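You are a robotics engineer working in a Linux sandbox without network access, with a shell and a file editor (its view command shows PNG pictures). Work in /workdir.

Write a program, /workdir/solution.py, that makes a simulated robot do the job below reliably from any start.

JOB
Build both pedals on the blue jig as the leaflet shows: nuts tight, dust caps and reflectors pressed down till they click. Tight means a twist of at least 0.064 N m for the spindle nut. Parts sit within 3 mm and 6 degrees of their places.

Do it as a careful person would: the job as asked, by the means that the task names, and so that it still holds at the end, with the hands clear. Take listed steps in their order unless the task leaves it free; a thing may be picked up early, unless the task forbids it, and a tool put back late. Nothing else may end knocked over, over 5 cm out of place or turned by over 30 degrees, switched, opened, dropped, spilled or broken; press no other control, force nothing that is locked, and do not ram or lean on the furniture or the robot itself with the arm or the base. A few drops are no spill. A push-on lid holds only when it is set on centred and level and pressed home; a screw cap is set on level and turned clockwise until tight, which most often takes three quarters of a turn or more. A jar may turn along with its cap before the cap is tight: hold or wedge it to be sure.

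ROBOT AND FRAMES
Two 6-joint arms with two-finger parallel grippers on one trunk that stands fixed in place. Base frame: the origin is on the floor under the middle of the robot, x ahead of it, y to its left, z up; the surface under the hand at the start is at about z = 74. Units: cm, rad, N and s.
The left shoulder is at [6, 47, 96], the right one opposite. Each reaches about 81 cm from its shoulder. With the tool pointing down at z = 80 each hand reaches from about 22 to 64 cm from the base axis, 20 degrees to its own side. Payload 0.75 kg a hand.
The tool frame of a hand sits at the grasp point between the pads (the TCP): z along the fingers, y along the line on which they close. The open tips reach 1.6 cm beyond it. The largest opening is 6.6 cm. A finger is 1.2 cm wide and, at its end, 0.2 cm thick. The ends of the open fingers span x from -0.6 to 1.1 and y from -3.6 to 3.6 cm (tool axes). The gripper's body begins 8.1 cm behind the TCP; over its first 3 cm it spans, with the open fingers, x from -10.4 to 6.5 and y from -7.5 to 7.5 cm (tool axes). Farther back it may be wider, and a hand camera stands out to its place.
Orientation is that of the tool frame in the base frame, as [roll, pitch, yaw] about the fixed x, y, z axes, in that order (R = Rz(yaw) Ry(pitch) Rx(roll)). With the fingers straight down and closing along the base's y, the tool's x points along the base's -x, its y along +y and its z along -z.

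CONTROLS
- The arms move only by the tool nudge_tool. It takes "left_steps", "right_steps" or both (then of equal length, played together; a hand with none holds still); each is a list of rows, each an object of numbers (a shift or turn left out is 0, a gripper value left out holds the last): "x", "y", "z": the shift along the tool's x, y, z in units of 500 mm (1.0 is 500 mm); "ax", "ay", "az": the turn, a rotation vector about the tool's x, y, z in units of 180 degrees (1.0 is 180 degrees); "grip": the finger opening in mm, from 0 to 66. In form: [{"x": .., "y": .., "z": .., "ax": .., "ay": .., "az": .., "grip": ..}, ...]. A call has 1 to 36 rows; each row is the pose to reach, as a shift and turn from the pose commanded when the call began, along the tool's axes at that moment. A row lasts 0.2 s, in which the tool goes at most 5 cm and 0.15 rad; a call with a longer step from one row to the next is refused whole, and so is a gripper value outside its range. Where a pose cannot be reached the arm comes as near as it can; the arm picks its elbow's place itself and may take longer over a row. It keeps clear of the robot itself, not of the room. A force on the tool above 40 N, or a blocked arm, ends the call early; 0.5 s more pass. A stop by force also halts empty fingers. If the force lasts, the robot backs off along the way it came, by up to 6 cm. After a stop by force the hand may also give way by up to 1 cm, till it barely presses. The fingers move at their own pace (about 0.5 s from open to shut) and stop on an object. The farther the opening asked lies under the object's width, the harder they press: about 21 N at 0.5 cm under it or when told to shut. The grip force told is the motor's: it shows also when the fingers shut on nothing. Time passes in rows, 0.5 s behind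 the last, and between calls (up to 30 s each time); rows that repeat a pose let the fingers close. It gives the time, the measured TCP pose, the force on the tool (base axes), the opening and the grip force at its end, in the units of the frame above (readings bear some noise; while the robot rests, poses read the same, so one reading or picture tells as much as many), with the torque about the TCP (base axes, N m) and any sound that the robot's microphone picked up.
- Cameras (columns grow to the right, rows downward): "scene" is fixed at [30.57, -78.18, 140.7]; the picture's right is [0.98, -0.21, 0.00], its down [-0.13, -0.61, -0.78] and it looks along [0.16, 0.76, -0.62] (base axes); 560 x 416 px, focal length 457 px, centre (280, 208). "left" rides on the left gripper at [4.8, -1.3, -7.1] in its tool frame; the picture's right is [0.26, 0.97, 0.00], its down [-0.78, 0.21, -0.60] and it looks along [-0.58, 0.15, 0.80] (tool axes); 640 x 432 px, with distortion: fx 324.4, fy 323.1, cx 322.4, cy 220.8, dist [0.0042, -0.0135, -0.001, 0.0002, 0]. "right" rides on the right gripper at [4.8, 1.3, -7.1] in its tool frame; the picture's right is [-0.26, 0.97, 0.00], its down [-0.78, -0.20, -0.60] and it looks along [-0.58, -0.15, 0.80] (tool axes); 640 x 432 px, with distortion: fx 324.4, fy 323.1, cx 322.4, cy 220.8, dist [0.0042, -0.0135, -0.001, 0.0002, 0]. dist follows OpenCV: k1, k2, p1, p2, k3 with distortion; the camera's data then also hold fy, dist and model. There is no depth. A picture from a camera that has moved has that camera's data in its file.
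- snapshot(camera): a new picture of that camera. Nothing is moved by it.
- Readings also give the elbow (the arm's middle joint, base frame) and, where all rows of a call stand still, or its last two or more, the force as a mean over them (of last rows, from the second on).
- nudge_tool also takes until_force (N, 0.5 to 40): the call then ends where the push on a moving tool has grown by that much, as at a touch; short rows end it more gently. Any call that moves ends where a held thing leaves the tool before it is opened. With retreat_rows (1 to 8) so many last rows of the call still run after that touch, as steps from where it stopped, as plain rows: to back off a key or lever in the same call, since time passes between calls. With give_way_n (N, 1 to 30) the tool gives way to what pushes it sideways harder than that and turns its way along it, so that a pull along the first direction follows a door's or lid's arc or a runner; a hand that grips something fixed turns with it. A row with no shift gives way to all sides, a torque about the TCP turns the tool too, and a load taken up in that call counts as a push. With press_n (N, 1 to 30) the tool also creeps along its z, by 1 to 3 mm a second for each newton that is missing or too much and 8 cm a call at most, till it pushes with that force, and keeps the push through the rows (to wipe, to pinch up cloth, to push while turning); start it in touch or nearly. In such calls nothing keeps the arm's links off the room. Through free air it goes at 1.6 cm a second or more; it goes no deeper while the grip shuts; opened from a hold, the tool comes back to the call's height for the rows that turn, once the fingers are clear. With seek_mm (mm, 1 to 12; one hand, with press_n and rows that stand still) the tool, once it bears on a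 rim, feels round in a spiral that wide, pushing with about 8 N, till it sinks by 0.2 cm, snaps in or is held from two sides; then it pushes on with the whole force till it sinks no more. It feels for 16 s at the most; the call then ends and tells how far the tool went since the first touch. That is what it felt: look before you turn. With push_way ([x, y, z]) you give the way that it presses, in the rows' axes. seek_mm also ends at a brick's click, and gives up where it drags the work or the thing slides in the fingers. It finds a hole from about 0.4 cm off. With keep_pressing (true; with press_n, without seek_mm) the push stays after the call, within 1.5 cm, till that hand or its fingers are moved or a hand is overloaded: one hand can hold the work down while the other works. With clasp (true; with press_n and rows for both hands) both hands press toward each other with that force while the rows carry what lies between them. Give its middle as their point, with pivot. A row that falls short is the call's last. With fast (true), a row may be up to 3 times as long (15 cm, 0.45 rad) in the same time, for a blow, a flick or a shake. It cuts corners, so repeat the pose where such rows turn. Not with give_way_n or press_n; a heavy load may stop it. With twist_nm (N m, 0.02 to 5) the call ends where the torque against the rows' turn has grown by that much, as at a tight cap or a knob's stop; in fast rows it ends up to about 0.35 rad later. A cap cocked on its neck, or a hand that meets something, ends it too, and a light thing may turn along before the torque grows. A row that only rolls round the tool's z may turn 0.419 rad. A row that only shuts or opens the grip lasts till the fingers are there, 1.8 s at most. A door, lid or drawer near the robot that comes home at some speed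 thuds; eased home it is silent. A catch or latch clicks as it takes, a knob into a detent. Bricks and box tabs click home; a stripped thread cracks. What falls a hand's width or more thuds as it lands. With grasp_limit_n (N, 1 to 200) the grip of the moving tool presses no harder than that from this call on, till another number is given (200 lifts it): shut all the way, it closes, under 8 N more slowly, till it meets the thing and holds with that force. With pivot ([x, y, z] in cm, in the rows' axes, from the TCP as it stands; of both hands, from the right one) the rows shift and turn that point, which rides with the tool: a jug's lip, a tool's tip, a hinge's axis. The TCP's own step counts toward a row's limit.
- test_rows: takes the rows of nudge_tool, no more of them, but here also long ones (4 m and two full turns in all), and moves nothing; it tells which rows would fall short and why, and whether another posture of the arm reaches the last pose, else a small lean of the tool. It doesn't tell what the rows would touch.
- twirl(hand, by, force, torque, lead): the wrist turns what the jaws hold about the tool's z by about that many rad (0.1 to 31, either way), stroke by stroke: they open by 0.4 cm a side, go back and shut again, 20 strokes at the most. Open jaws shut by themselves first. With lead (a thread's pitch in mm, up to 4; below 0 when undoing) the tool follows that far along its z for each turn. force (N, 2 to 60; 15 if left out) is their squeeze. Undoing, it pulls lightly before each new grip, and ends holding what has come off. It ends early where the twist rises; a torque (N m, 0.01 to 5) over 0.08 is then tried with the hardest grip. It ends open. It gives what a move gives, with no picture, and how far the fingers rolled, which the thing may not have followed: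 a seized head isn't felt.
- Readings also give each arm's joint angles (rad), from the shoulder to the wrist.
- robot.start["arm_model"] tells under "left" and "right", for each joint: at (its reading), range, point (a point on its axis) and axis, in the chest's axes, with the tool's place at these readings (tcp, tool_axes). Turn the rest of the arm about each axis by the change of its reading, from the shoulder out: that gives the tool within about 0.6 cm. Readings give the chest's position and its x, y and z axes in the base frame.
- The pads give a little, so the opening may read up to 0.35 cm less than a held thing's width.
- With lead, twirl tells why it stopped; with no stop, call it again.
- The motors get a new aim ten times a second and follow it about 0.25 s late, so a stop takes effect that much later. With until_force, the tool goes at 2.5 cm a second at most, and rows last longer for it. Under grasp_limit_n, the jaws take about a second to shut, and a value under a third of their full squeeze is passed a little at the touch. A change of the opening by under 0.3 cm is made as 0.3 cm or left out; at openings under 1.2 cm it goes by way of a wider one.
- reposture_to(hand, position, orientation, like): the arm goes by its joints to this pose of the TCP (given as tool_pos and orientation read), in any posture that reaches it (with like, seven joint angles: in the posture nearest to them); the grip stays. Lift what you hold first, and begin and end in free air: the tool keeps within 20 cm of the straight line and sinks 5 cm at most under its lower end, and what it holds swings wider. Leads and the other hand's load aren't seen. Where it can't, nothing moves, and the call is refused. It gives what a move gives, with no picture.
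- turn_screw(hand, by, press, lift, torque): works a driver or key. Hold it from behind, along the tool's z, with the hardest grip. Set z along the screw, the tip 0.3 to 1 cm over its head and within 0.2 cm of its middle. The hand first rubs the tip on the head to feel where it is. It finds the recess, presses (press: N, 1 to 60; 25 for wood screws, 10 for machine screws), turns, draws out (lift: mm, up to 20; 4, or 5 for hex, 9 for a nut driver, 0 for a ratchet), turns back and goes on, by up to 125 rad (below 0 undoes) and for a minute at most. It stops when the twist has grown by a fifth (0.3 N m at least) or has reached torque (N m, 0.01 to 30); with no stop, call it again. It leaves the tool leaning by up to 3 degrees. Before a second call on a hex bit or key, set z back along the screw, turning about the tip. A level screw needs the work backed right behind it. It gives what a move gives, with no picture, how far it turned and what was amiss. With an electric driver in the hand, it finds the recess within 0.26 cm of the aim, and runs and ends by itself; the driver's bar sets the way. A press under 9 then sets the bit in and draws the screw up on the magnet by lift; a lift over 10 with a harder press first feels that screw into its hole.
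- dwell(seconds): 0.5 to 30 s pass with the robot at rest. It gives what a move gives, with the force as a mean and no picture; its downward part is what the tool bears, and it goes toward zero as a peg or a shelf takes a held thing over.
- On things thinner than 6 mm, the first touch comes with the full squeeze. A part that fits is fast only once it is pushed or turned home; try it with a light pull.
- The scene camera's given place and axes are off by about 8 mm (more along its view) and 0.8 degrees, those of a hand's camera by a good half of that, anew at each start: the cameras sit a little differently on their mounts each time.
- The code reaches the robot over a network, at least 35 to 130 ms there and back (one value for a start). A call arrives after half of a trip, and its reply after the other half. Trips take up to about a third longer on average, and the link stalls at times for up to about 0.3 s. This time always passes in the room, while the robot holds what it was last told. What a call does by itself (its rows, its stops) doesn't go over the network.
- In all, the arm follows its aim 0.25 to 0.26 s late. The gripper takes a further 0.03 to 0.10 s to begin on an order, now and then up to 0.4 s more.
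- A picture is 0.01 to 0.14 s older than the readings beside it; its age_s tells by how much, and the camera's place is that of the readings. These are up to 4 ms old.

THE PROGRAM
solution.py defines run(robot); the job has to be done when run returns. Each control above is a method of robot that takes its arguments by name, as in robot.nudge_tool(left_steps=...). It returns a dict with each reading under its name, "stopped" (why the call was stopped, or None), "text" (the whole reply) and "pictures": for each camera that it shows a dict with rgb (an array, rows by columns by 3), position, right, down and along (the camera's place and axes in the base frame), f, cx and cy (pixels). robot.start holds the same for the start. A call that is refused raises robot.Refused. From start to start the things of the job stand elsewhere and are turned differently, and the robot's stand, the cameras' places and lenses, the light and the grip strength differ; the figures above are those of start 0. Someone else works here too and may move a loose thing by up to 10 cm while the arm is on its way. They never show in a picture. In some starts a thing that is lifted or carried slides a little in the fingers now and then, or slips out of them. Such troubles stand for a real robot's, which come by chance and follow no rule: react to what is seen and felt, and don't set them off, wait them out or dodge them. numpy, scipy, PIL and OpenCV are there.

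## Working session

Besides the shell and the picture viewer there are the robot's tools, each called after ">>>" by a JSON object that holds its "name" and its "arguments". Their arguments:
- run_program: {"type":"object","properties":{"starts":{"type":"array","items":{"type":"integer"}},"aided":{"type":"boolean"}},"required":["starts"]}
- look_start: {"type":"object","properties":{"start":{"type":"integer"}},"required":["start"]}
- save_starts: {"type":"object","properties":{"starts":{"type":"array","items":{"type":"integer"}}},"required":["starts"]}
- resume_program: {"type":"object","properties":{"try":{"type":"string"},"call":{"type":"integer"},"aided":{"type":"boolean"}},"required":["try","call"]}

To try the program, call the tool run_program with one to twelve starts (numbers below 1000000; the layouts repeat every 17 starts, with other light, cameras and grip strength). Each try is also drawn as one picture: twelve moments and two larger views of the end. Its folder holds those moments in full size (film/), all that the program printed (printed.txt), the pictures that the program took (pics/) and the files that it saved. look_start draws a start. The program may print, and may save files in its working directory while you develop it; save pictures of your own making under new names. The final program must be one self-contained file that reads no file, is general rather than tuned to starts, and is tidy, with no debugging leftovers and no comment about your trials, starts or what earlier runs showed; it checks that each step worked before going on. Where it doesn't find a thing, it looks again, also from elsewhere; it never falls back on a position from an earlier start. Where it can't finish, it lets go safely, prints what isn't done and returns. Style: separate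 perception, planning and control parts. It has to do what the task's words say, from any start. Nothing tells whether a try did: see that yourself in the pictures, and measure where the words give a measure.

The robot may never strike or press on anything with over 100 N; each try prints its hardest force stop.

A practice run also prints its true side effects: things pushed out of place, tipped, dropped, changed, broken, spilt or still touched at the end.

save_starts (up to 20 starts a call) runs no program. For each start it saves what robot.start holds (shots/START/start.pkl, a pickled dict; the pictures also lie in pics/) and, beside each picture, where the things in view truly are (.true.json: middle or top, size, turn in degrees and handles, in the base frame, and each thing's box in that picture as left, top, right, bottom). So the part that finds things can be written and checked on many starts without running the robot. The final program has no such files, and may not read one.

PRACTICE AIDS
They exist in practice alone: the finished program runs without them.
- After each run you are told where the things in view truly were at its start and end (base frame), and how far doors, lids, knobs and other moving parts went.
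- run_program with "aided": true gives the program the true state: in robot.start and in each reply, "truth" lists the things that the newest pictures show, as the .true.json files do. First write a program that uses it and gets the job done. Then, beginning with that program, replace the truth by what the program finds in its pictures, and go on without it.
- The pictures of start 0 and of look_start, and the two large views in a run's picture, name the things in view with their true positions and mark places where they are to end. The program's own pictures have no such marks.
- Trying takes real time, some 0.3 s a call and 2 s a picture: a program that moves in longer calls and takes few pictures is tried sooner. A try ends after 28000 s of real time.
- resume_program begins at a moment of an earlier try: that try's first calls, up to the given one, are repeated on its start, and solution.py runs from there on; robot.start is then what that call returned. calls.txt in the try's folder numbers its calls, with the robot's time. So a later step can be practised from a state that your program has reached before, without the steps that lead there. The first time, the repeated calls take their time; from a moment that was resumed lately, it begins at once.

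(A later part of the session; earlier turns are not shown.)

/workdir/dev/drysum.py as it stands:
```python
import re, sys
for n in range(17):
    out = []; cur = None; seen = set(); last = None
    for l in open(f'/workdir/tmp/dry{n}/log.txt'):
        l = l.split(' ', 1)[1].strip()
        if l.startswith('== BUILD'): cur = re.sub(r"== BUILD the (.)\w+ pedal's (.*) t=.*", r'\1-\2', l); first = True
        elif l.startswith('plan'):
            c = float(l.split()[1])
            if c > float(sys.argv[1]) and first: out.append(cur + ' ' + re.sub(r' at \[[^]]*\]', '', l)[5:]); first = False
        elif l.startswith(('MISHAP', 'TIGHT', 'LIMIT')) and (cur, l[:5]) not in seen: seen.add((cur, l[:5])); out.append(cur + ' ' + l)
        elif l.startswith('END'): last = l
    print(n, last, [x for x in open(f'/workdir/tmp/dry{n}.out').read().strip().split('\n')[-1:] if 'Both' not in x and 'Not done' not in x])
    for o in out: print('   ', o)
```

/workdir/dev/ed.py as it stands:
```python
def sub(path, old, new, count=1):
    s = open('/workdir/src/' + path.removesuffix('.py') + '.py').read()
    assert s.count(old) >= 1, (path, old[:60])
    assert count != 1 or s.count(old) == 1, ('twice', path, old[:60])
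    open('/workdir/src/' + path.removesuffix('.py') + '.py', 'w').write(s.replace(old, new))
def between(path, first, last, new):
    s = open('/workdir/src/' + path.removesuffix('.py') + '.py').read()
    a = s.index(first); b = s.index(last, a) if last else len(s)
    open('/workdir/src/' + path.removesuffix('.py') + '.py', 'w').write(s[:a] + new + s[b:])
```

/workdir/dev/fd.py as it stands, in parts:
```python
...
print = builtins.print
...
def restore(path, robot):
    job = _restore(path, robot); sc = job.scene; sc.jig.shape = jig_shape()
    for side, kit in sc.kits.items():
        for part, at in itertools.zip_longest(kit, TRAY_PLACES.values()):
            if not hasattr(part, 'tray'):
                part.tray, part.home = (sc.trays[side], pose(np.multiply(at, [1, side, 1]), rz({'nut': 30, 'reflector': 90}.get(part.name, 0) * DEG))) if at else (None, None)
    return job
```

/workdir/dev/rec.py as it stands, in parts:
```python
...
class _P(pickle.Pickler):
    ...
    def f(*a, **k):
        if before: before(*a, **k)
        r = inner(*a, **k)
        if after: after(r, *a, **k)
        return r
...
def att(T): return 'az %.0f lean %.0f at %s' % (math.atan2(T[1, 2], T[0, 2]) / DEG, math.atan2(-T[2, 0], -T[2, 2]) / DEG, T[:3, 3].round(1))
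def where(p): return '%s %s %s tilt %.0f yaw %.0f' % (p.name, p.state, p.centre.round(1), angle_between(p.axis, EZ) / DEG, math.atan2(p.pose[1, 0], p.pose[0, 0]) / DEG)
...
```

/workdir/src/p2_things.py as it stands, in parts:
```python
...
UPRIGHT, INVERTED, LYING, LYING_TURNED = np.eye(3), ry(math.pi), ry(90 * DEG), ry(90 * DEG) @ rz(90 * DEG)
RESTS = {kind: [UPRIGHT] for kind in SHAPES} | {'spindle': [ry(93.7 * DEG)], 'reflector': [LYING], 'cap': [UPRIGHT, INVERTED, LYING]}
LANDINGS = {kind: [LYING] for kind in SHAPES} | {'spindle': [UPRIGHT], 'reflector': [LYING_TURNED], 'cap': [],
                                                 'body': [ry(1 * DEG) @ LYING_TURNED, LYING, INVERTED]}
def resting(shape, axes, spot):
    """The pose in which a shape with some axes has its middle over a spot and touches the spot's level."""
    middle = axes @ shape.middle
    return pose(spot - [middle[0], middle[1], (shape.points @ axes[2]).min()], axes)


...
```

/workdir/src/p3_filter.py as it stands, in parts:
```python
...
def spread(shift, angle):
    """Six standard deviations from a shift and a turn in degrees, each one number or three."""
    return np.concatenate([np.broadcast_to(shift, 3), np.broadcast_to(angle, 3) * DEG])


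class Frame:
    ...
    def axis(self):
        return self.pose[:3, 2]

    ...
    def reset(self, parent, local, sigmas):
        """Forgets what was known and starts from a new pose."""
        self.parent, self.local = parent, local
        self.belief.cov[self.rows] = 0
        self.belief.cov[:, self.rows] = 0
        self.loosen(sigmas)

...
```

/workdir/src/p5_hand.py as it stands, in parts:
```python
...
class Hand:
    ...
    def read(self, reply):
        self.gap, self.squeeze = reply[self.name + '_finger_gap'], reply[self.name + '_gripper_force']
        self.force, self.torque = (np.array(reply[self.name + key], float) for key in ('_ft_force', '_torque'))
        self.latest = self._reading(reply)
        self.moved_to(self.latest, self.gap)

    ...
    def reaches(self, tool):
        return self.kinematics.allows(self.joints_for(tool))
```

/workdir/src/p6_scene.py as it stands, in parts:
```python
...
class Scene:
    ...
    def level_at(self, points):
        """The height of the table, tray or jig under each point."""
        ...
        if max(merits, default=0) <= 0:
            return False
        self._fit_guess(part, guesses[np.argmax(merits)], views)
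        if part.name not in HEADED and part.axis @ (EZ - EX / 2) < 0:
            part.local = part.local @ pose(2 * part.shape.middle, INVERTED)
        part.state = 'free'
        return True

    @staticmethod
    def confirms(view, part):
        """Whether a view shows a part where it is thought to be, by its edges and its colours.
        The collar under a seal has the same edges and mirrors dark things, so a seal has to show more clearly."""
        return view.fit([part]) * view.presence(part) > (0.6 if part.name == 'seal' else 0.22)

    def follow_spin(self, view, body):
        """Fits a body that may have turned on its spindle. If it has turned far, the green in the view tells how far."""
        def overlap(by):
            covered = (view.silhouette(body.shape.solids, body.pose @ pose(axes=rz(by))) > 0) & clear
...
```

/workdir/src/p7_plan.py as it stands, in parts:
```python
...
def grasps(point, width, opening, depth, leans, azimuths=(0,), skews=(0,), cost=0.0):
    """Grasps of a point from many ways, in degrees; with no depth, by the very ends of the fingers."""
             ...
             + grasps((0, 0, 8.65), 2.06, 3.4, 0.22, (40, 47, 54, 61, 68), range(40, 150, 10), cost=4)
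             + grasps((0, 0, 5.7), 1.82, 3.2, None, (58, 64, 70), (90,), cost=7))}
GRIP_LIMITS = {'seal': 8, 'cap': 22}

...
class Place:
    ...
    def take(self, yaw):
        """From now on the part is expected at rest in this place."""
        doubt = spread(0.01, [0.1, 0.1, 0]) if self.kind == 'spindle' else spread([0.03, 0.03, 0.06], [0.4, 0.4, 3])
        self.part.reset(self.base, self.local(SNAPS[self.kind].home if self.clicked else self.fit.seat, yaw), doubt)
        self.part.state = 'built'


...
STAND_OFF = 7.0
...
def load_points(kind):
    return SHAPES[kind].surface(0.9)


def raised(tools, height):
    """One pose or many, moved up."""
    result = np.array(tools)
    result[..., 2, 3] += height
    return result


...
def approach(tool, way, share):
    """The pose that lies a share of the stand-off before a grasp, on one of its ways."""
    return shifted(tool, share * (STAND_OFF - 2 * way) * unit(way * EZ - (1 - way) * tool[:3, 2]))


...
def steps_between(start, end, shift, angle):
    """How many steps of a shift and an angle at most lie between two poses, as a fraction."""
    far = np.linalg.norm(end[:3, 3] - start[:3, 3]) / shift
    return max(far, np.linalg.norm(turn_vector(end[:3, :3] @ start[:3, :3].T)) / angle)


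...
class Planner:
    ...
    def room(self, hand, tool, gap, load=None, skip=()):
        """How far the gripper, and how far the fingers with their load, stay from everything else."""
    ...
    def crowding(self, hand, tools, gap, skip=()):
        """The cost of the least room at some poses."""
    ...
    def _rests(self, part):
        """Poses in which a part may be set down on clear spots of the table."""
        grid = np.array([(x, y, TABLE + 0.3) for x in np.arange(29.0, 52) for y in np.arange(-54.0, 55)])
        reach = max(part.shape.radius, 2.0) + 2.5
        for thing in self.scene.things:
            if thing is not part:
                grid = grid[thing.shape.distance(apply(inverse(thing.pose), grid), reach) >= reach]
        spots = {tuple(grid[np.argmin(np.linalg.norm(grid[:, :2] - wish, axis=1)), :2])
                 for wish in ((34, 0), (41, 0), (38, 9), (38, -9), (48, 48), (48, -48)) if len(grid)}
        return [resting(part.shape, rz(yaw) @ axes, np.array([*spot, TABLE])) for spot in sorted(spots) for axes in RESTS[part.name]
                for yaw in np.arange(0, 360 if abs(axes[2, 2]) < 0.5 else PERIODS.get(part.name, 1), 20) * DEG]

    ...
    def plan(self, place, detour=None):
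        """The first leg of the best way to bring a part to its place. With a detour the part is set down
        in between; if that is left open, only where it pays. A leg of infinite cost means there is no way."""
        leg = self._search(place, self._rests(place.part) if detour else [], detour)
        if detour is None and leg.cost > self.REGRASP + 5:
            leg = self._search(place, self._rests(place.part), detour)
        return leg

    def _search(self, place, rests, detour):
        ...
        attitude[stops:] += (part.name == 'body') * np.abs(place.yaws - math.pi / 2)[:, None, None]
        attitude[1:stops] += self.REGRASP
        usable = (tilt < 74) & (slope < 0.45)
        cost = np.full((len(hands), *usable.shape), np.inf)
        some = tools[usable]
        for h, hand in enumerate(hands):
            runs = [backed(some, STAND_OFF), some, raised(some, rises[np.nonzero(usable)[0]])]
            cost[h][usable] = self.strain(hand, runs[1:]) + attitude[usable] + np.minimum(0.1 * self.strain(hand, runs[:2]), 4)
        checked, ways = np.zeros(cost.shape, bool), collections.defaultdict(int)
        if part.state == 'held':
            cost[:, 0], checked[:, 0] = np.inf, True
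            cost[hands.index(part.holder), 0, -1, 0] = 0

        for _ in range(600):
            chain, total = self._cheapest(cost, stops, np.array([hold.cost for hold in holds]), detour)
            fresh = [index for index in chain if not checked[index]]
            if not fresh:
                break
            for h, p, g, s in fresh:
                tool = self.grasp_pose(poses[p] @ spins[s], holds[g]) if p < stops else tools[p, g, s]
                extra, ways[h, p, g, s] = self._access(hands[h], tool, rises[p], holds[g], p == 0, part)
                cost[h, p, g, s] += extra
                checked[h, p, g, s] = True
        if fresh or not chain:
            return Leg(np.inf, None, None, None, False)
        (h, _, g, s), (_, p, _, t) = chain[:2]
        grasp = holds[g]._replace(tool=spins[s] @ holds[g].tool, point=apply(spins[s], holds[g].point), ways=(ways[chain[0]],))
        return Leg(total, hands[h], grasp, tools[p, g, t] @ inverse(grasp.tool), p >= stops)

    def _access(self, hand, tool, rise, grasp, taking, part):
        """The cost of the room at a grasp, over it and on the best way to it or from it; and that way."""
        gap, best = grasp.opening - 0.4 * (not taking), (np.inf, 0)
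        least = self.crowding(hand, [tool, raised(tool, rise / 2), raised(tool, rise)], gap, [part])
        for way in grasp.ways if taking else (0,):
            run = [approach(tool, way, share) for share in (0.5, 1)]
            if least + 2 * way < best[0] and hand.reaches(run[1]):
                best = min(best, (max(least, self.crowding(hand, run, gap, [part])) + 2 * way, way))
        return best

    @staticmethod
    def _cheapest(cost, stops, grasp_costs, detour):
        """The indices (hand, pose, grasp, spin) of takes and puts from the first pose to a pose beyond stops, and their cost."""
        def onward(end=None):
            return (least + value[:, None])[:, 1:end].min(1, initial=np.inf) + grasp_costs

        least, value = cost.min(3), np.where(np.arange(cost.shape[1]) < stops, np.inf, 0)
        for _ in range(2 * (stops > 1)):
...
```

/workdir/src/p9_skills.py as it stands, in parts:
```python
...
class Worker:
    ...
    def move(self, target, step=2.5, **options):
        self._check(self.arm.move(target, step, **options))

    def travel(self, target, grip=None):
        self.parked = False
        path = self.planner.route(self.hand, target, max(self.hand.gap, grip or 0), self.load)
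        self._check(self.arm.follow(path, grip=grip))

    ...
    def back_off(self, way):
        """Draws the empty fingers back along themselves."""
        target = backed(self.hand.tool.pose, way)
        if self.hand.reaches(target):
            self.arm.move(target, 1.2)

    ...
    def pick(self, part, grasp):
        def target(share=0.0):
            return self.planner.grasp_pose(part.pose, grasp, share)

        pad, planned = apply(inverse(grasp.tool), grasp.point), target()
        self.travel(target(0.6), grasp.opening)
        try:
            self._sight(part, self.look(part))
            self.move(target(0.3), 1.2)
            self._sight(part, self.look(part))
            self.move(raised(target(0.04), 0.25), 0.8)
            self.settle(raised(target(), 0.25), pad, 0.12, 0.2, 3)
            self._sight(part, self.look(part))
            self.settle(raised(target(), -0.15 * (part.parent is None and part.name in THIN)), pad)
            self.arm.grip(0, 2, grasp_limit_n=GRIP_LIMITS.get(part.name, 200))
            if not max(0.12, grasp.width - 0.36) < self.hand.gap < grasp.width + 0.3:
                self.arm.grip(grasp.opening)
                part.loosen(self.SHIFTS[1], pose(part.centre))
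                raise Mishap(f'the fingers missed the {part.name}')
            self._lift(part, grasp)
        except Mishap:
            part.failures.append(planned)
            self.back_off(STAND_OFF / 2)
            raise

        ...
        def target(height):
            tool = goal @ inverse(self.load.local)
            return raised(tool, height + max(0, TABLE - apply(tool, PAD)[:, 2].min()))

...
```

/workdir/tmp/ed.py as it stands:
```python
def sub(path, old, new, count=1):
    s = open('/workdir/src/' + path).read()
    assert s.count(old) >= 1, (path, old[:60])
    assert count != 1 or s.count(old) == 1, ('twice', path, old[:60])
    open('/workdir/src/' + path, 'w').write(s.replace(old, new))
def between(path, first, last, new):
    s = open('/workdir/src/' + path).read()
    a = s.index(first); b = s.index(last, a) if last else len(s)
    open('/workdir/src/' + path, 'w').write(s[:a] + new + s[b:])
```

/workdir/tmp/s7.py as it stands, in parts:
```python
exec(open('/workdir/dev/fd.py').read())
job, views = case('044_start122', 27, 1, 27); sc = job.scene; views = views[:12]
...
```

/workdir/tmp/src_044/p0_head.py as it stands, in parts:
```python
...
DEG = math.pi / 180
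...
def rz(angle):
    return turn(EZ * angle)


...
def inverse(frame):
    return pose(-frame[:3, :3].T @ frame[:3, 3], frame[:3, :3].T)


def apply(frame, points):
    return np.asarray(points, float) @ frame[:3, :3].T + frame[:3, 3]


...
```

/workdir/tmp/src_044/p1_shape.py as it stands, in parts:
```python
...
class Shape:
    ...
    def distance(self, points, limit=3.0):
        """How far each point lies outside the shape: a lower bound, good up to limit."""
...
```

```bash
cd /workdir/dev; python - <<'EOF'
from ed import *
between('p7_plan', '    def _access(self', '    @staticmethod\n    def _cheapest', '''    def _access(self, hand, tool, rise, grasp, taking, part):
        """The cost of the room at a grasp, over it and on the best way to it or from it; and the grasp with that way.
        A grasp like one that has failed costs more. Where things stand close beside a loose part, the fingers open less."""
        toll, opening = 0.0, grasp.opening
        if taking and part.parent is None:
            toll, opening = min((extra + (max(0.6 - self.room(hand, raised(tool, 0.55), gap, skip=[part])[1], 0) / 0.15) ** 2, gap)
                                for extra, gap in ((0, opening), (1.5, grasp.width + 0.9 + 3 * abs(grasp.skew))))
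        toll += taking * sum(6 / (1 + steps_between(tool, failed, 1.0, 0.2) ** 4) for failed in part.failures)
        gap, best = opening - 0.4 * (not taking), (np.inf, 0)
        least = self.crowding(hand, [tool, raised(tool, rise / 2), raised(tool, rise)], gap, [part])
        for way in grasp.ways if taking else (0,):
            run = [approach(tool, way, share) for share in (0.5, 1)]
            if least + 2 * way < best[0] and hand.reaches(run[1]):
                best = min(best, (max(least, self.crowding(hand, run, gap, [part])) + 2 * way, way))
        return best[0] + toll, grasp._replace(opening=opening, ways=best[1:])

''')
sub('p7_plan', "checked, ways = np.zeros(cost.shape, bool), collections.defaultdict(int)", "checked, fitted = np.zeros(cost.shape, bool), {}")
sub('p7_plan', "extra, ways[h, p, g, s] = self._access", "extra, fitted[h, p, g, s] = self._access")
sub('p7_plan', '''        grasp = holds[g]._replace(tool=spins[s] @ holds[g].tool, point=apply(spins[s], holds[g].point), ways=(ways[chain[0]],))
''', '''        grasp = fitted.get(chain[0], holds[g])._replace(tool=spins[s] @ holds[g].tool, point=apply(spins[s], holds[g].point))
''')
sub('p9_skills', "pad, planned = apply(inverse(grasp.tool), grasp.point), target()", "pad, planned, before = apply(inverse(grasp.tool), grasp.point), target(), target(0.6)")
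sub('p9_skills', "        self.travel(target(0.6), grasp.opening)\n", "        self.travel(before, grasp.opening)\n")
sub('p9_skills', "            self.back_off(STAND_OFF / 2)\n", "            self.arm.move(before, 1.2)\n")
EOF
cd ..; cat dev/dry.py | head -120; cat dev/drop.py
```

```text
"""dry.py N...: the whole job on a kinematic stand-in, vision stubbed out, from the survey checkpoints"""
import sys, os, pickle, glob, time
N = int(sys.argv[1]); os.makedirs(f'/workdir/tmp/dry{N}', exist_ok=True); os.chdir(f'/workdir/tmp/dry{N}')
if os.path.exists('log.txt'): os.remove('log.txt')
exec(compile(''.join(open(f).read() for f in sorted(glob.glob('/workdir/src/p*.py'))) + open('/workdir/dev/rec.py').read(), 'all.py', 'exec'))
class Fake:
    class Refused(Exception): pass
    def __init__(s, n):
        s.start = pickle.load(open(f'/workdir/shots/{n}/start.pkl', 'rb')); s.state = dict(s.start); s.cmd = {}; s.t = 0; s.width = 0; s.click = False
    def nudge_tool(s, **k):
        h = 'left' if 'left_steps' in k else 'right'; r = k[h + '_steps'][-1]; s.t += .7 + .2 * len(k[h + '_steps'])
        T = s.cmd[h] = s.cmd[h] @ pose(50 * np.array([r[a] for a in 'xyz']), turn(math.pi * np.array([r['a' + a] for a in 'xyz'])))
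        s.state.update({h + '_tool_pos': T[:3, 3], h + '_orientation': Rotation.from_matrix(T[:3, :3]).as_euler('xyz'), 'stopped': None, 'clock': s.t, h + '_ft_force': [0, 0, 0]})
        if 'grip' in r: s.state[h + '_finger_gap'] = max(r['grip'] / 10, s.width)
        return dict(s.state, **({'heard': 'snap'} if s.click else {}))
fake = Fake(N); REC = Recorder(fake)
ck = sorted(glob.glob(f'/workdir/runs/03[56]_start{N}/ck/*.pkl'))[0]; job = restore(ck, REC)
for h in job.scene.hands: h.links.parent = getattr(h.links, 'base', None) or h.links.parent
for w in job.workers.values(): w.arm.command = fake.cmd[w.hand.name] = w.hand.latest; fake.state[w.hand.name + '_finger_gap'] = w.hand.gap
Arm._band = lambda s, q, h: np.zeros(6)
class Dummy:
    count = 100
    def fit(s, *a): return 1
    def track(s, *a): return 1
Worker.look = lambda s, skip=None, spun=None: Dummy()
Worker._caught = lambda *a: True
hook(Job, 'bring_forward', before=lambda j, place: say('== BUILD', str(place) + '(early)', 't=0'))
Scene.check_loose = lambda *a: None
Scene.confirms = staticmethod(lambda *a: True)
Place.clicked = False
Dummy.presence = lambda *a: 1
def spot(s, part, *a): part.state = 'free'; return True
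Scene.spot = spot
draw = lambda v: None
def setw(w): fake.width = w
hook(Worker, 'pick', before=lambda w, part, g: setw(g.width))
hook(Worker, '_let_go', before=lambda w: setw(0))
hook(Worker, 'press', before=lambda *a: setw(0))
def push(a, *x): a.clicks += 1; return True
Arm.push = push
def tighten(w, nut, pedal, axes):
    w.travel(backed(pad_pose(apply(pedal.sway.pose, 12.5 * EZ), axes, .3), 4), 2.3); w.move(pad_pose(apply(pedal.sway.pose, 12.5 * EZ), axes, .3)); say('tighten', w.hand.name, att(w.hand.tool.pose))
Worker.tighten = lambda w, nut, pedal, axes, idle: tighten(w, nut, pedal, axes)
Place.wrench = None
job.searches = collections.Counter()
def inserted(r, w, place, goal): pass
hook(Job, 'leg', after=lambda l, s, place, detour=None: l.hand is None or say('plan %.1f' % l.cost, l.hand.name, 'final' if l.final else 'REST', 'pt', l.grasp.point, 'skew %.0f way %s' % (l.grasp.skew / DEG, l.grasp.ways[0]), att(place.part.pose @ l.grasp.tool), '->', att(l.target @ l.grasp.tool)))
hook(Planner, 'fingertips', after=lambda r, *a, **k: say('tips', r[0].name, att(pose(axes=r[1]))))
hook(Worker, 'sweep', after=lambda r, w, body, by, *a: say('swept by %.0f' % (by / DEG), w.hand.name, where(body)))
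hook(Job, 'build', before=lambda j, place: say('== BUILD', place, 't=%.0f cpu=%.0f' % (REC.clock, time.process_time())))
def mishap(s, *a): Exception.__init__(s, *a); say('MISHAP', *a)
Mishap.__init__ = mishap
def watch(a, path, *x, **k):
    w = job.workers[a.hand]
    if len(path) > 5 and k.get('free', True):
        rooms = np.array([job.planner.room(a.hand, a.hand.tool_at(q), a.hand.gap, w.load) for q in path])
        if rooms[:, 0].min() < .5: say('  TIGHT', rooms.min(0))
    bad = np.abs(a.kinematics.confine(np.array(path)) - path).max(1) > .002
    if bad.any(): say('  LIMIT', np.array(path)[bad][0])
hook(Arm, 'follow', before=watch)
if len(sys.argv) > 2:
    import cProfile; cProfile.run('job.work()', 'prof')
else: job.work()
job.finish(); say('END t=%.0f cpu=%.0f' % (REC.clock, time.process_time()))
def prepare(job):
    """practice of the recovery: one pedal, each part let go once on its way, no tightening"""
    seed = int(abs(job.robot.start['left_tool_pos'][0] * 1e4 + job.robot.start['pictures']['left']['f'] * 1e3)); rng = np.random.default_rng(seed); side = 1 if seed % 2 else -1
    dropped = set()
    def one_side(r, j): j.places = [p for p in j.places if p.pedal.side == side]
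    hook(Job, 'explore', after=one_side)
    Job.tighten = lambda j, place: None
    inner = Worker.insert
    def insert(w, place, goal):
        if place.part not in dropped and place.end != -1:
            dropped.add(place.part); part = place.part
            path = w.planner.route(w.hand, place.pose(place.fit.entry + 1.6, place.yaw_of(goal)) @ inverse(part.local), w.hand.gap, part)
            k = int(rng.integers(1, max(2, len(path) - 2)))
            w.arm.follow(path[:k]); w.arm.follow(path[k:k + 2], grip=part.grasp.width + 1); w.arm.grip(0)
            say('DROP', where(part), k, len(path)); w._check(False)
        inner(w, place, goal)
    Worker.insert = insert
    def stop(*a):
        if REC.clock > 1500: raise Halt
    hook(Job, 'build', before=stop); hook(Job, 'find', before=stop)
```

```bash
cd /workdir; sed -i 's/^job.searches = collections.Counter()/job.sights = 1\nfor p in job.scene.parts: p.failures = []; p.tray = p.home = None\njob.scene.jig.shape = jig_shape()/' dev/dry.py; cp tmp/dry3/log.txt tmp/dry3_old.txt; python dev/drysum.py 14 > tmp/drysum_old.txt; (time seq 0 16 | OMP_NUM_THREADS=1 xargs -P2 -I{} sh -c 'python dev/dry.py {} > tmp/dry{}.out 2>&1') 2>&1 | grep real; cat tmp/dry*.out | sort | uniq -c; python dev/drysum.py 14 | cut -c1-330; echo; cut -c1-330 tmp/drysum_old.txt
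```

```text
real	5m49.995s
     17 Both pedals are built.
0 END t=849 cpu=27 []
1 END t=856 cpu=37 []
    r-cap(early) 33.1 left REST pt [0.  0.  1.5] skew 0 way 0 az -41 lean -46 -> az 20 lean 44
2 END t=849 cpu=42 []
    l-cap(early) 24.5 left REST pt [0.  0.  1.1] skew 0 way 1 az -40 lean 47 -> az -80 lean 47
3 END t=831 cpu=26 []
4 END t=856 cpu=31 []
5 END t=839 cpu=33 []
    r-cap 19.9 right REST pt [0.  0.  1.1] skew 0 way 0 az 79 lean 47 -> az 60 lean -43
6 END t=929 cpu=139 []
    r-cap 25.7 right REST pt [0.  0.  1.1] skew 0 way 0 az 95 lean 36 -> az 80 lean 36
7 END t=885 cpu=51 []
    r-cap(early) 22.3 left REST pt [0.  0.  1.5] skew 0 way 0 az -21 lean -38 -> az -110 lean -38
8 END t=832 cpu=29 []
9 END t=833 cpu=59 []
10 END t=876 cpu=22 []
11 END t=861 cpu=23 []
12 END t=882 cpu=31 []
    r-cap(early) 23.2 right REST pt [0.  0.  1.5] skew 0 way 0 az 27 lean -44 -> az 85 lean -44
13 END t=844 cpu=28 []
    l-cap 19.7 left REST pt [0.  0.  1.1] skew 0 way 0 az 10 lean 47 -> az -120 lean -43
14 END t=882 cpu=23 []
15 END t=827 cpu=27 []
16 END t=894 cpu=35 []
    l-cap 22.3 left REST pt [0.  0.  1.1] skew 0 way 0 az -63 lean 47 -> az 60 lean -43

0 END t=812 cpu=20 []
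1 END t=827 cpu=25 []
    r-cap(early) 33.0 left REST pt [0.  0.  1.5] skew 0 way 0 az -41 lean -46 -> az 20 lean 44
2 END t=821 cpu=37 []
    l-cap(early) 24.5 left REST pt [0.  0.  1.1] skew 0 way 1 az -40 lean 47 -> az -80 lean 47
3 END t=813 cpu=24 []
4 END t=824 cpu=21 []
5 END t=810 cpu=29 []
    r-cap 19.9 right REST pt [0.  0.  1.1] skew 0 way 0 az 79 lean 47 -> az 60 lean -43
6 END t=905 cpu=72 []
    r-cap 25.2 right REST pt [0.  0.  1.1] skew 0 way 0 az 109 lean 43 -> az 80 lean 43
7 END t=852 cpu=32 []
    r-cap(early) 21.8 left REST pt [0.  0.  1.1] skew 0 way 0 az -21 lean -40 -> az -130 lean -40
8 END t=805 cpu=19 []
9 END t=783 cpu=27 []
10 END t=848 cpu=23 []
11 END t=835 cpu=26 []
12 END t=852 cpu=35 []
    r-cap(early) 23.2 right REST pt [0.  0.  1.5] skew 0 way 0 az 27 lean -44 -> az 85 lean -44
13 END t=820 cpu=28 []
    l-cap 19.7 left REST pt [0.  0.  1.1] skew 0 way 0 az 10 lean 47 -> az -120 lean -43
14 END t=857 cpu=30 []
15 END t=797 cpu=23 []
16 END t=857 cpu=38 []
    l-cap 22.3 left REST pt [0.  0.  1.1] skew 0 way 0 az -63 lean 47 -> az 60 lean -43
```

```bash
cd /workdir; cat > dev/feas.py <<'EOF'
"""feas.py kind n: plans for a part dropped at random"""
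exec(open('/workdir/dev/fd.py').read())
kind, n = sys.argv[1], int(sys.argv[2]); rng = np.random.default_rng(int(sys.argv[3]) if len(sys.argv) > 3 else 0)
runs = sorted(glob.glob('/workdir/runs/044_*'))
for k in range(n):
    run = runs[k % 10]; job = restore(run + '/ck/%d.pkl' % min(int(f[:-4]) for f in os.listdir(run + '/ck')), None); sc = job.scene
    place = [p for p in job.places if p.kind == kind][k % 2]; part = place.part
    for one in job.places[:job.places.index(place)]:
        one.take(job.IN_LINE if one.kind == 'body' else 0)
        if one.kind == 'body': one.pedal.body = one.part
    a, b = part.centre, place.pedal.seat.position; ways = RESTS[kind] + LANDINGS[kind]
    while True:
        spot = a + rng.uniform() * (b - a) + rng.normal(size=3) * 6; spot[2] = sc.level_at(spot[None])[0]
        w = rng.integers(len(ways)) if kind not in ('spindle',) else 0
        T = resting(part.shape, rz(rng.uniform(0, 6.3)) @ ways[w], spot); pts = apply(raised(T, 0.1), load_points(kind))
        if np.ptp(sc.level_at(pts)) == 0 and spot[2] < 76 and all(t.shape.distance(apply(inverse(t.pose), pts)).min() > 0 for t in sc.things if t is not part): break
    part.reset(None, T, spread(0, 0)); part.state = 'free'; t = time.time(); l = job.planner.plan(place)
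    print('%5.1f %4.1fs' % (l.cost, time.time() - t), w, where(part), 'axis az %.0f' % (math.atan2(T[1, 2], T[0, 2]) / DEG), l.hand and (l.hand.name, 'final' if l.final else 'REST', l.grasp.point.round(1), att(T @ l.grasp.tool)), flush=True)
EOF
export OMP_NUM_THREADS=1; (python dev/feas.py spindle 24 > tmp/f1.out 2>&1 & python dev/feas.py body 30 > tmp/f2.out 2>&1; wait); cat tmp/f1.out tmp/f2.out
```

```text
Traceback (most recent call last):
  File "/workdir/dev/feas.py", line 17, in <module>
    part.reset(None, T, spread(0, 0)); part.state = 'free'; t = time.time(); l = job.planner.plan(place)
                                                                                 ~~~~~~~~~~~~~~~~^^^^^^^
  File "solution.py", line 1605, in plan
  File "solution.py", line 1640, in _search
  File "solution.py", line 1656, in _access
AttributeError: 'Part' object has no attribute 'failures'
  inf  0.4s 3 body free [63.5 -1.3 78.4] tilt 180 yaw 114 axis az -66 None
  inf  0.3s 3 body free [ 58.7 -20.7  79.7] tilt 180 yaw -131 axis az 49 None
Traceback (most recent call last):
  File "/workdir/dev/feas.py", line 17, in <module>
    part.reset(None, T, spread(0, 0)); part.state = 'free'; t = time.time(); l = job.planner.plan(place)
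                                                                                 ~~~~~~~~~~~~~~~~^^^^^^^
  File "solution.py", line 1603, in plan
  File "solution.py", line 1640, in _search
  File "solution.py", line 1656, in _access
AttributeError: 'Part' object has no attribute 'failures'
```

```bash
cd /workdir/dev; python - <<'EOF'
from ed import *
sub('p7_plan', '''             + grasps((0, 0, 5.7), 1.82, 3.2, None, (58, 64, 70), (90,), cost=7))}''', '''             + grasps((0, 0, 5.7), 1.82, 3.2, None, (58, 64, 70), (90,), cost=7)
             + grasps((2.6, 0, 1.1), 1.98, 4.0, None, (125, 135, 145), (0, 180), (0, 15, -15), cost=5))}''')
sub('p7_plan', '''        """Poses in which a part may be set down on clear spots of the table."""
''', '''        """Poses in which a part may be set down on clear spots of the table; one that stands on its head may be laid down."""
        ways = RESTS[part.name] + [LYING] * (part.name == 'body' and part.axis[2] < -0.5)
''')
sub('p7_plan', "for spot in sorted(spots) for axes in RESTS[part.name]", "for spot in sorted(spots) for axes in ways")
EOF
cd ..; sed -i "s/^            if not hasattr(part, 'tray'):/            if not hasattr(part, 'failures'): part.failures = []\n&/" dev/fd.py; sed -i "s/\[LYING\] \* (part.name == 'body' and part.axis\[2\] < -0.5)/[LYING] * int(part.name == 'body' and part.axis[2] < -0.5)/" src/p7_plan.py
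export OMP_NUM_THREADS=1; (python dev/feas.py spindle 24 > tmp/f1.out 2>&1 & python dev/feas.py body 30 > tmp/f2.out 2>&1; wait); cat tmp/f1.out tmp/f2.out
```

```text
 24.7  1.0s 0 spindle free [63.1 11.  74.8] tilt 94 yaw 158 axis az -22 ('left', 'REST', array([0. , 0. , 4.2]), 'az -22 lean 26 at [61.  11.9 76.1]')
  inf  0.9s 0 spindle free [ 72.  -22.8  74.8] tilt 94 yaw 42 axis az -138 None
 11.9  1.0s 0 spindle free [54.1 26.1 76.2] tilt 94 yaw -72 axis az 108 ('left', 'final', array([0. , 0. , 7.5]), 'az -72 lean -34 at [53.5 28.1 76.9]')
  inf  2.6s 0 spindle free [ 63.4 -20.6  74.8] tilt 94 yaw -14 axis az 166 None
  inf  0.1s 0 spindle free [63.8  4.  74.8] tilt 94 yaw 84 axis az -96 None
 25.5  0.6s 0 spindle free [ 61.3 -18.1  74.8] tilt 94 yaw -87 axis az 93 ('right', 'REST', array([0. , 0. , 4.2]), 'az 93 lean -41 at [ 61.5 -21.2  75.6]')
  9.0  0.9s 0 spindle free [55.2 16.4 76.2] tilt 94 yaw 19 axis az -161 ('left', 'final', array([0. , 0. , 4.2]), 'az 19 lean 39 at [57.3 17.2 76.2]')
 30.3  1.3s 0 spindle free [ 65.3 -14.7  74.8] tilt 94 yaw 148 axis az -32 ('right', 'REST', array([0. , 0. , 4.2]), 'az 2 lean -26 at [ 62.6 -13.5  75.8]')
 10.7  0.8s 0 spindle free [65.8 33.  76.2] tilt 94 yaw -65 axis az 115 ('left', 'final', array([0. , 0. , 4.2]), 'az -65 lean -39 at [66.5 31.5 76.2]')
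 13.8  0.2s 0 spindle free [64.  -9.2 74.8] tilt 94 yaw -10 axis az 170 ('right', 'final', array([0. , 0. , 7.5]), 'az 19 lean -34 at [61.9 -9.1 75.5]')
  inf  0.1s 0 spindle free [84.7 21.6 74.8] tilt 94 yaw -121 axis az 59 None
  inf  0.1s 0 spindle free [61.9 -4.6 74.8] tilt 94 yaw 108 axis az -72 None
  2.7  0.1s 0 spindle free [41.7 14.1 74.8] tilt 94 yaw -8 axis az 172 ('left', 'final', array([0. , 0. , 4.2]), 'az -8 lean -39 at [43.3 13.9 74.8]')
  5.4  0.3s 0 spindle free [41.4 -3.4 74.8] tilt 94 yaw 92 axis az -88 ('right', 'final', array([0. , 0. , 4.2]), 'az 92 lean -39 at [41.4 -1.7 74.8]')
 14.6  2.2s 0 spindle free [56.9 20.4 76.2] tilt 94 yaw -57 axis az 123 ('left', 'final', array([0. , 0. , 7.5]), 'az -57 lean -34 at [55.7 22.2 76.9]')
  7.4  0.5s 0 spindle free [ 52.1 -29.3  76.2] tilt 94 yaw -88 axis az 92 ('right', 'final', array([0. , 0. , 4.2]), 'az -88 lean -34 at [ 52.1 -30.5  77.1]')
  4.3  0.3s 0 spindle free [48.6 25.7 76.2] tilt 94 yaw 27 axis az -153 ('left', 'final', array([0. , 0. , 4.2]), 'az 27 lean -45 at [50.1 26.4 76.3]')
  5.7  0.3s 0 spindle free [ 61.4 -13.2  74.8] tilt 94 yaw 48 axis az -132 ('right', 'final', array([0. , 0. , 4.2]), 'az 48 lean -39 at [ 62.6 -12.   74.8]')
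  inf  0.1s 0 spindle free [69.8 10.5 74.8] tilt 94 yaw 62 axis az -118 None
  inf  0.1s 0 spindle free [ 64.1 -12.2  74.8] tilt 94 yaw -47 axis az 133 None
  inf  0.1s 0 spindle free [67.3  8.4 74.8] tilt 94 yaw 45 axis az -135 None
 37.9  0.7s 0 spindle free [63.9 -7.8 74.8] tilt 94 yaw -85 axis az 95 ('right', 'REST', array([0. , 0. , 4.2]), 'az 61 lean -26 at [ 63.8 -10.8  75.8]')
 26.5  1.5s 0 spindle free [61.5 27.6 76.2] tilt 94 yaw 144 axis az -36 ('left', 'REST', array([0. , 0. , 4.2]), 'az 144 lean 4 at [59.7 29.  77.5]')
  5.3  0.1s 0 spindle free [45.5 -4.3 74.8] tilt 94 yaw 55 axis az -125 ('right', 'final', array([0. , 0. , 4.2]), 'az 55 lean -39 at [46.4 -2.9 74.8]')
 27.9  0.7s 3 body free [63.5 -1.3 78.4] tilt 180 yaw 114 axis az -66 ('left', 'REST', array([2.6, 0. , 1.1]), 'az -66 lean -55 at [62.   2.1 82. ]')
 24.7  0.6s 3 body free [ 58.7 -20.7  79.7] tilt 180 yaw -131 axis az 49 ('right', 'REST', array([2.6, 0. , 1.1]), 'az 49 lean 45 at [ 56.6 -23.2  84.1]')
  6.2  0.1s 0 body free [75.2 29.6 78.4] tilt 0 yaw -117 axis az 0 ('left', 'final', array([0. , 0. , 8.6]), 'az -27 lean 47 at [74.7 29.9 84.1]')
  inf  0.3s 2 body free [ 63.7 -16.3  78.8] tilt 90 yaw -25 axis az -25 None
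  6.7  1.1s 0 body free [63.9  8.6 78.4] tilt 0 yaw -14 axis az 0 ('left', 'final', array([0., 0., 8.]), 'az -14 lean 40 at [63.8  8.6 82.6]')
 24.2  0.7s 3 body free [ 61.1 -41.3  78.4] tilt 180 yaw 74 axis az -106 ('right', 'REST', array([-2.6,  0. ,  1.1]), 'az 74 lean -45 at [ 60.  -44.9  82.2]')
  5.3  0.3s 0 body free [62.2 11.4 78.4] tilt 0 yaw -157 axis az 0 ('left', 'final', array([0. , 0. , 8.6]), 'az -57 lean 40 at [62.  11.7 84.2]')
  3.8  0.2s 0 body free [ 66.3 -18.4  78.4] tilt 0 yaw -31 axis az 0 ('right', 'final', array([0., 0., 8.]), 'az -11 lean 40 at [ 66.2 -18.4  82.6]')
  1.0  0.1s 2 body free [39.3 22.5 78.8] tilt 90 yaw 66 axis az 66 ('left', 'final', array([0., 0., 8.]), 'az -114 lean -43 at [41.  26.4 78.8]')
  1.7  0.1s 0 body free [ 55.4 -21.3  79.7] tilt 0 yaw 118 axis az 0 ('right', 'final', array([0., 0., 8.]), 'az 108 lean 40 at [ 55.4 -21.4  84. ]')
  inf  0.3s 1 body free [66.2  6.6 75.2] tilt 91 yaw 54 axis az -36 None
  1.6  0.1s 0 body free [ 60.2 -25.1  79.7] tilt 0 yaw -168 axis az 0 ('right', 'final', array([0., 0., 8.]), 'az 12 lean 33 at [ 60.2 -25.2  84.1]')
 24.8  0.7s 3 body free [34.2 15.1 78.4] tilt 180 yaw -21 axis az 159 ('left', 'REST', array([2.6, 0. , 1.1]), 'az -21 lean 45 at [36.  14.4 82.7]')
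  1.6  0.1s 0 body free [ 60.9 -12.6  78.4] tilt 0 yaw -109 axis az 0 ('right', 'final', array([0., 0., 8.]), 'az 71 lean 40 at [ 60.9 -12.7  82.6]')
  1.0  0.1s 0 body free [52.9 29.4 79.7] tilt 0 yaw 123 axis az 0 ('left', 'final', array([0., 0., 8.]), 'az -57 lean 40 at [52.8 29.5 84. ]')
 29.3  0.4s 2 body free [ 51.  -33.2  80.1] tilt 90 yaw 31 axis az 31 ('right', 'final', array([0., 0., 8.]), 'az -117 lean -29 at [ 54.5 -31.1  79.9]')
 24.1  0.6s 3 body free [52.1 27.3 79.7] tilt 180 yaw 27 axis az -153 ('left', 'REST', array([-2.6,  0. ,  1.1]), 'az 27 lean -45 at [48.9 25.6 83.6]')
 28.4  0.7s 3 body free [ 69.4 -22.6  78.4] tilt 180 yaw -40 axis az 140 ('right', 'REST', array([2.6, 0. , 1.1]), 'az -25 lean -55 at [ 70.3 -23.8  82. ]')
  0.7  0.1s 2 body free [42.3 19.7 78.8] tilt 90 yaw -130 axis az -130 ('left', 'final', array([0., 0., 8.]), 'az 50 lean -50 at [39.5 16.4 78.9]')
  3.6  0.1s 2 body free [ 47.7 -45.2  78.8] tilt 90 yaw -163 axis az -163 ('right', 'final', array([0., 0., 8.]), 'az 28 lean -43 at [ 43.7 -46.5  78.8]')
 28.9  0.6s 3 body free [63.8  3.3 78.4] tilt 180 yaw -85 axis az 95 ('left', 'REST', array([-2.6,  0. ,  1.1]), 'az -70 lean -55 at [63.2  7.  82. ]')
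  inf  0.3s 2 body free [ 60.2 -26.9  80.1] tilt 90 yaw -13 axis az -13 None
 24.7  0.5s 3 body free [61.7 27.8 79.7] tilt 180 yaw -90 axis az 90 ('left', 'REST', array([-2.6,  0. ,  1.1]), 'az -90 lean 45 at [61.7 31.1 84.1]')
  inf  2.1s 2 body free [61.1 -5.4 78.8] tilt 90 yaw 107 axis az 107 None
  1.1  0.1s 0 body free [56.9 23.3 79.7] tilt 0 yaw -177 axis az 0 ('left', 'final', array([0., 0., 8.]), 'az 3 lean 40 at [56.8 23.3 84. ]')
 27.3  1.0s 3 body free [ 61.5 -54.5  78.4] tilt 180 yaw -9 axis az 171 ('right', 'REST', array([-2.6,  0. ,  1.1]), 'az -9 lean 35 at [ 58.5 -54.   82.8]')
  3.6  0.1s 2 body free [71.5 20.9 78.8] tilt 90 yaw 154 axis az 154 ('left', 'final', array([0., 0., 8.]), 'az -26 lean 43 at [68.1 22.5 78.7]')
  1.3  0.1s 2 body free [ 59.8 -29.3  80.1] tilt 90 yaw -90 axis az -90 ('right', 'final', array([0., 0., 8.]), 'az 90 lean -43 at [ 59.8 -33.5  80.2]')
 24.1  0.5s 3 body free [34.3 15.3 78.4] tilt 180 yaw -81 axis az 99 ('left', 'REST', array([-2.6,  0. ,  1.1]), 'az -81 lean 45 at [33.8 18.5 82.7]')
 12.0  0.6s 2 body free [47.3 -7.8 78.8] tilt 90 yaw 72 axis az 72 ('left', 'final', array([-2.6,  0. ,  7.9]), 'az -94 lean 36 at [48.4 -4.2 81.3]')
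```

```bash
cd /workdir; grep -n "skew" src/p[6-9a]*.py dev/rec.py dev/dry.py | grep -v "skew(" | cut -c1-200
```

```text
src/p7_plan.py:27:Grasp = collections.namedtuple('Grasp', 'tool point width opening skew cost ways')
src/p7_plan.py:30:def grasps(point, width, opening, depth, leans, azimuths=(0,), skews=(0,), cost=0.0):
src/p7_plan.py:33:    for lean, sign, azimuth, skew in itertools.product(leans, (1, -1), azimuths, skews):
src/p7_plan.py:34:        axes = tool_axes((azimuth + skew) * DEG, sign * lean * DEG)
src/p7_plan.py:36:        result.append(Grasp(pose(point - axes @ pad, axes), np.array(point, float), width, opening, skew * DEG,
src/p7_plan.py:37:                            cost + (skew / 14) ** 2, (0, 0.5, 1) if depth else (0,)))
src/p7_plan.py:57:    'body': (grasps((0, 0, 8.0), 2.04, 4.5, 1.1, (12, *LEANS, 61), skews=(0, 10, -10, 20, -20))
src/p7_plan.py:417:                                for extra, gap in ((0, opening), (1.5, grasp.width + 0.9 + 3 * abs(grasp.skew))))
src/p9_skills.py:138:        part.local = part.local @ pose(grasp.point, rz(grasp.skew)) @ pose(-grasp.point)
src/p9_skills.py:139:        part.loosen(spread([0.05, 0.15, 0.05], 1.5 + abs(grasp.skew) / DEG / 4), pose(apply(part.pose, grasp.point), tool.pose[:3, :3]))
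dev/rec.py:60:    hook(Job, 'leg', after=lambda l, s, place, detour=None: l.hand is None or say('plan %.1f' % l.cost, l.hand.name, 'final' if l.final else 'REST', 'pt', l.grasp.point, 'skew %.0f way %
dev/dry.py:49:hook(Job, 'leg', after=lambda l, s, place, detour=None: l.hand is None or say('plan %.1f' % l.cost, l.hand.name, 'final' if l.final else 'REST', 'pt', l.grasp.point, 'skew %.0f way %s' %
```

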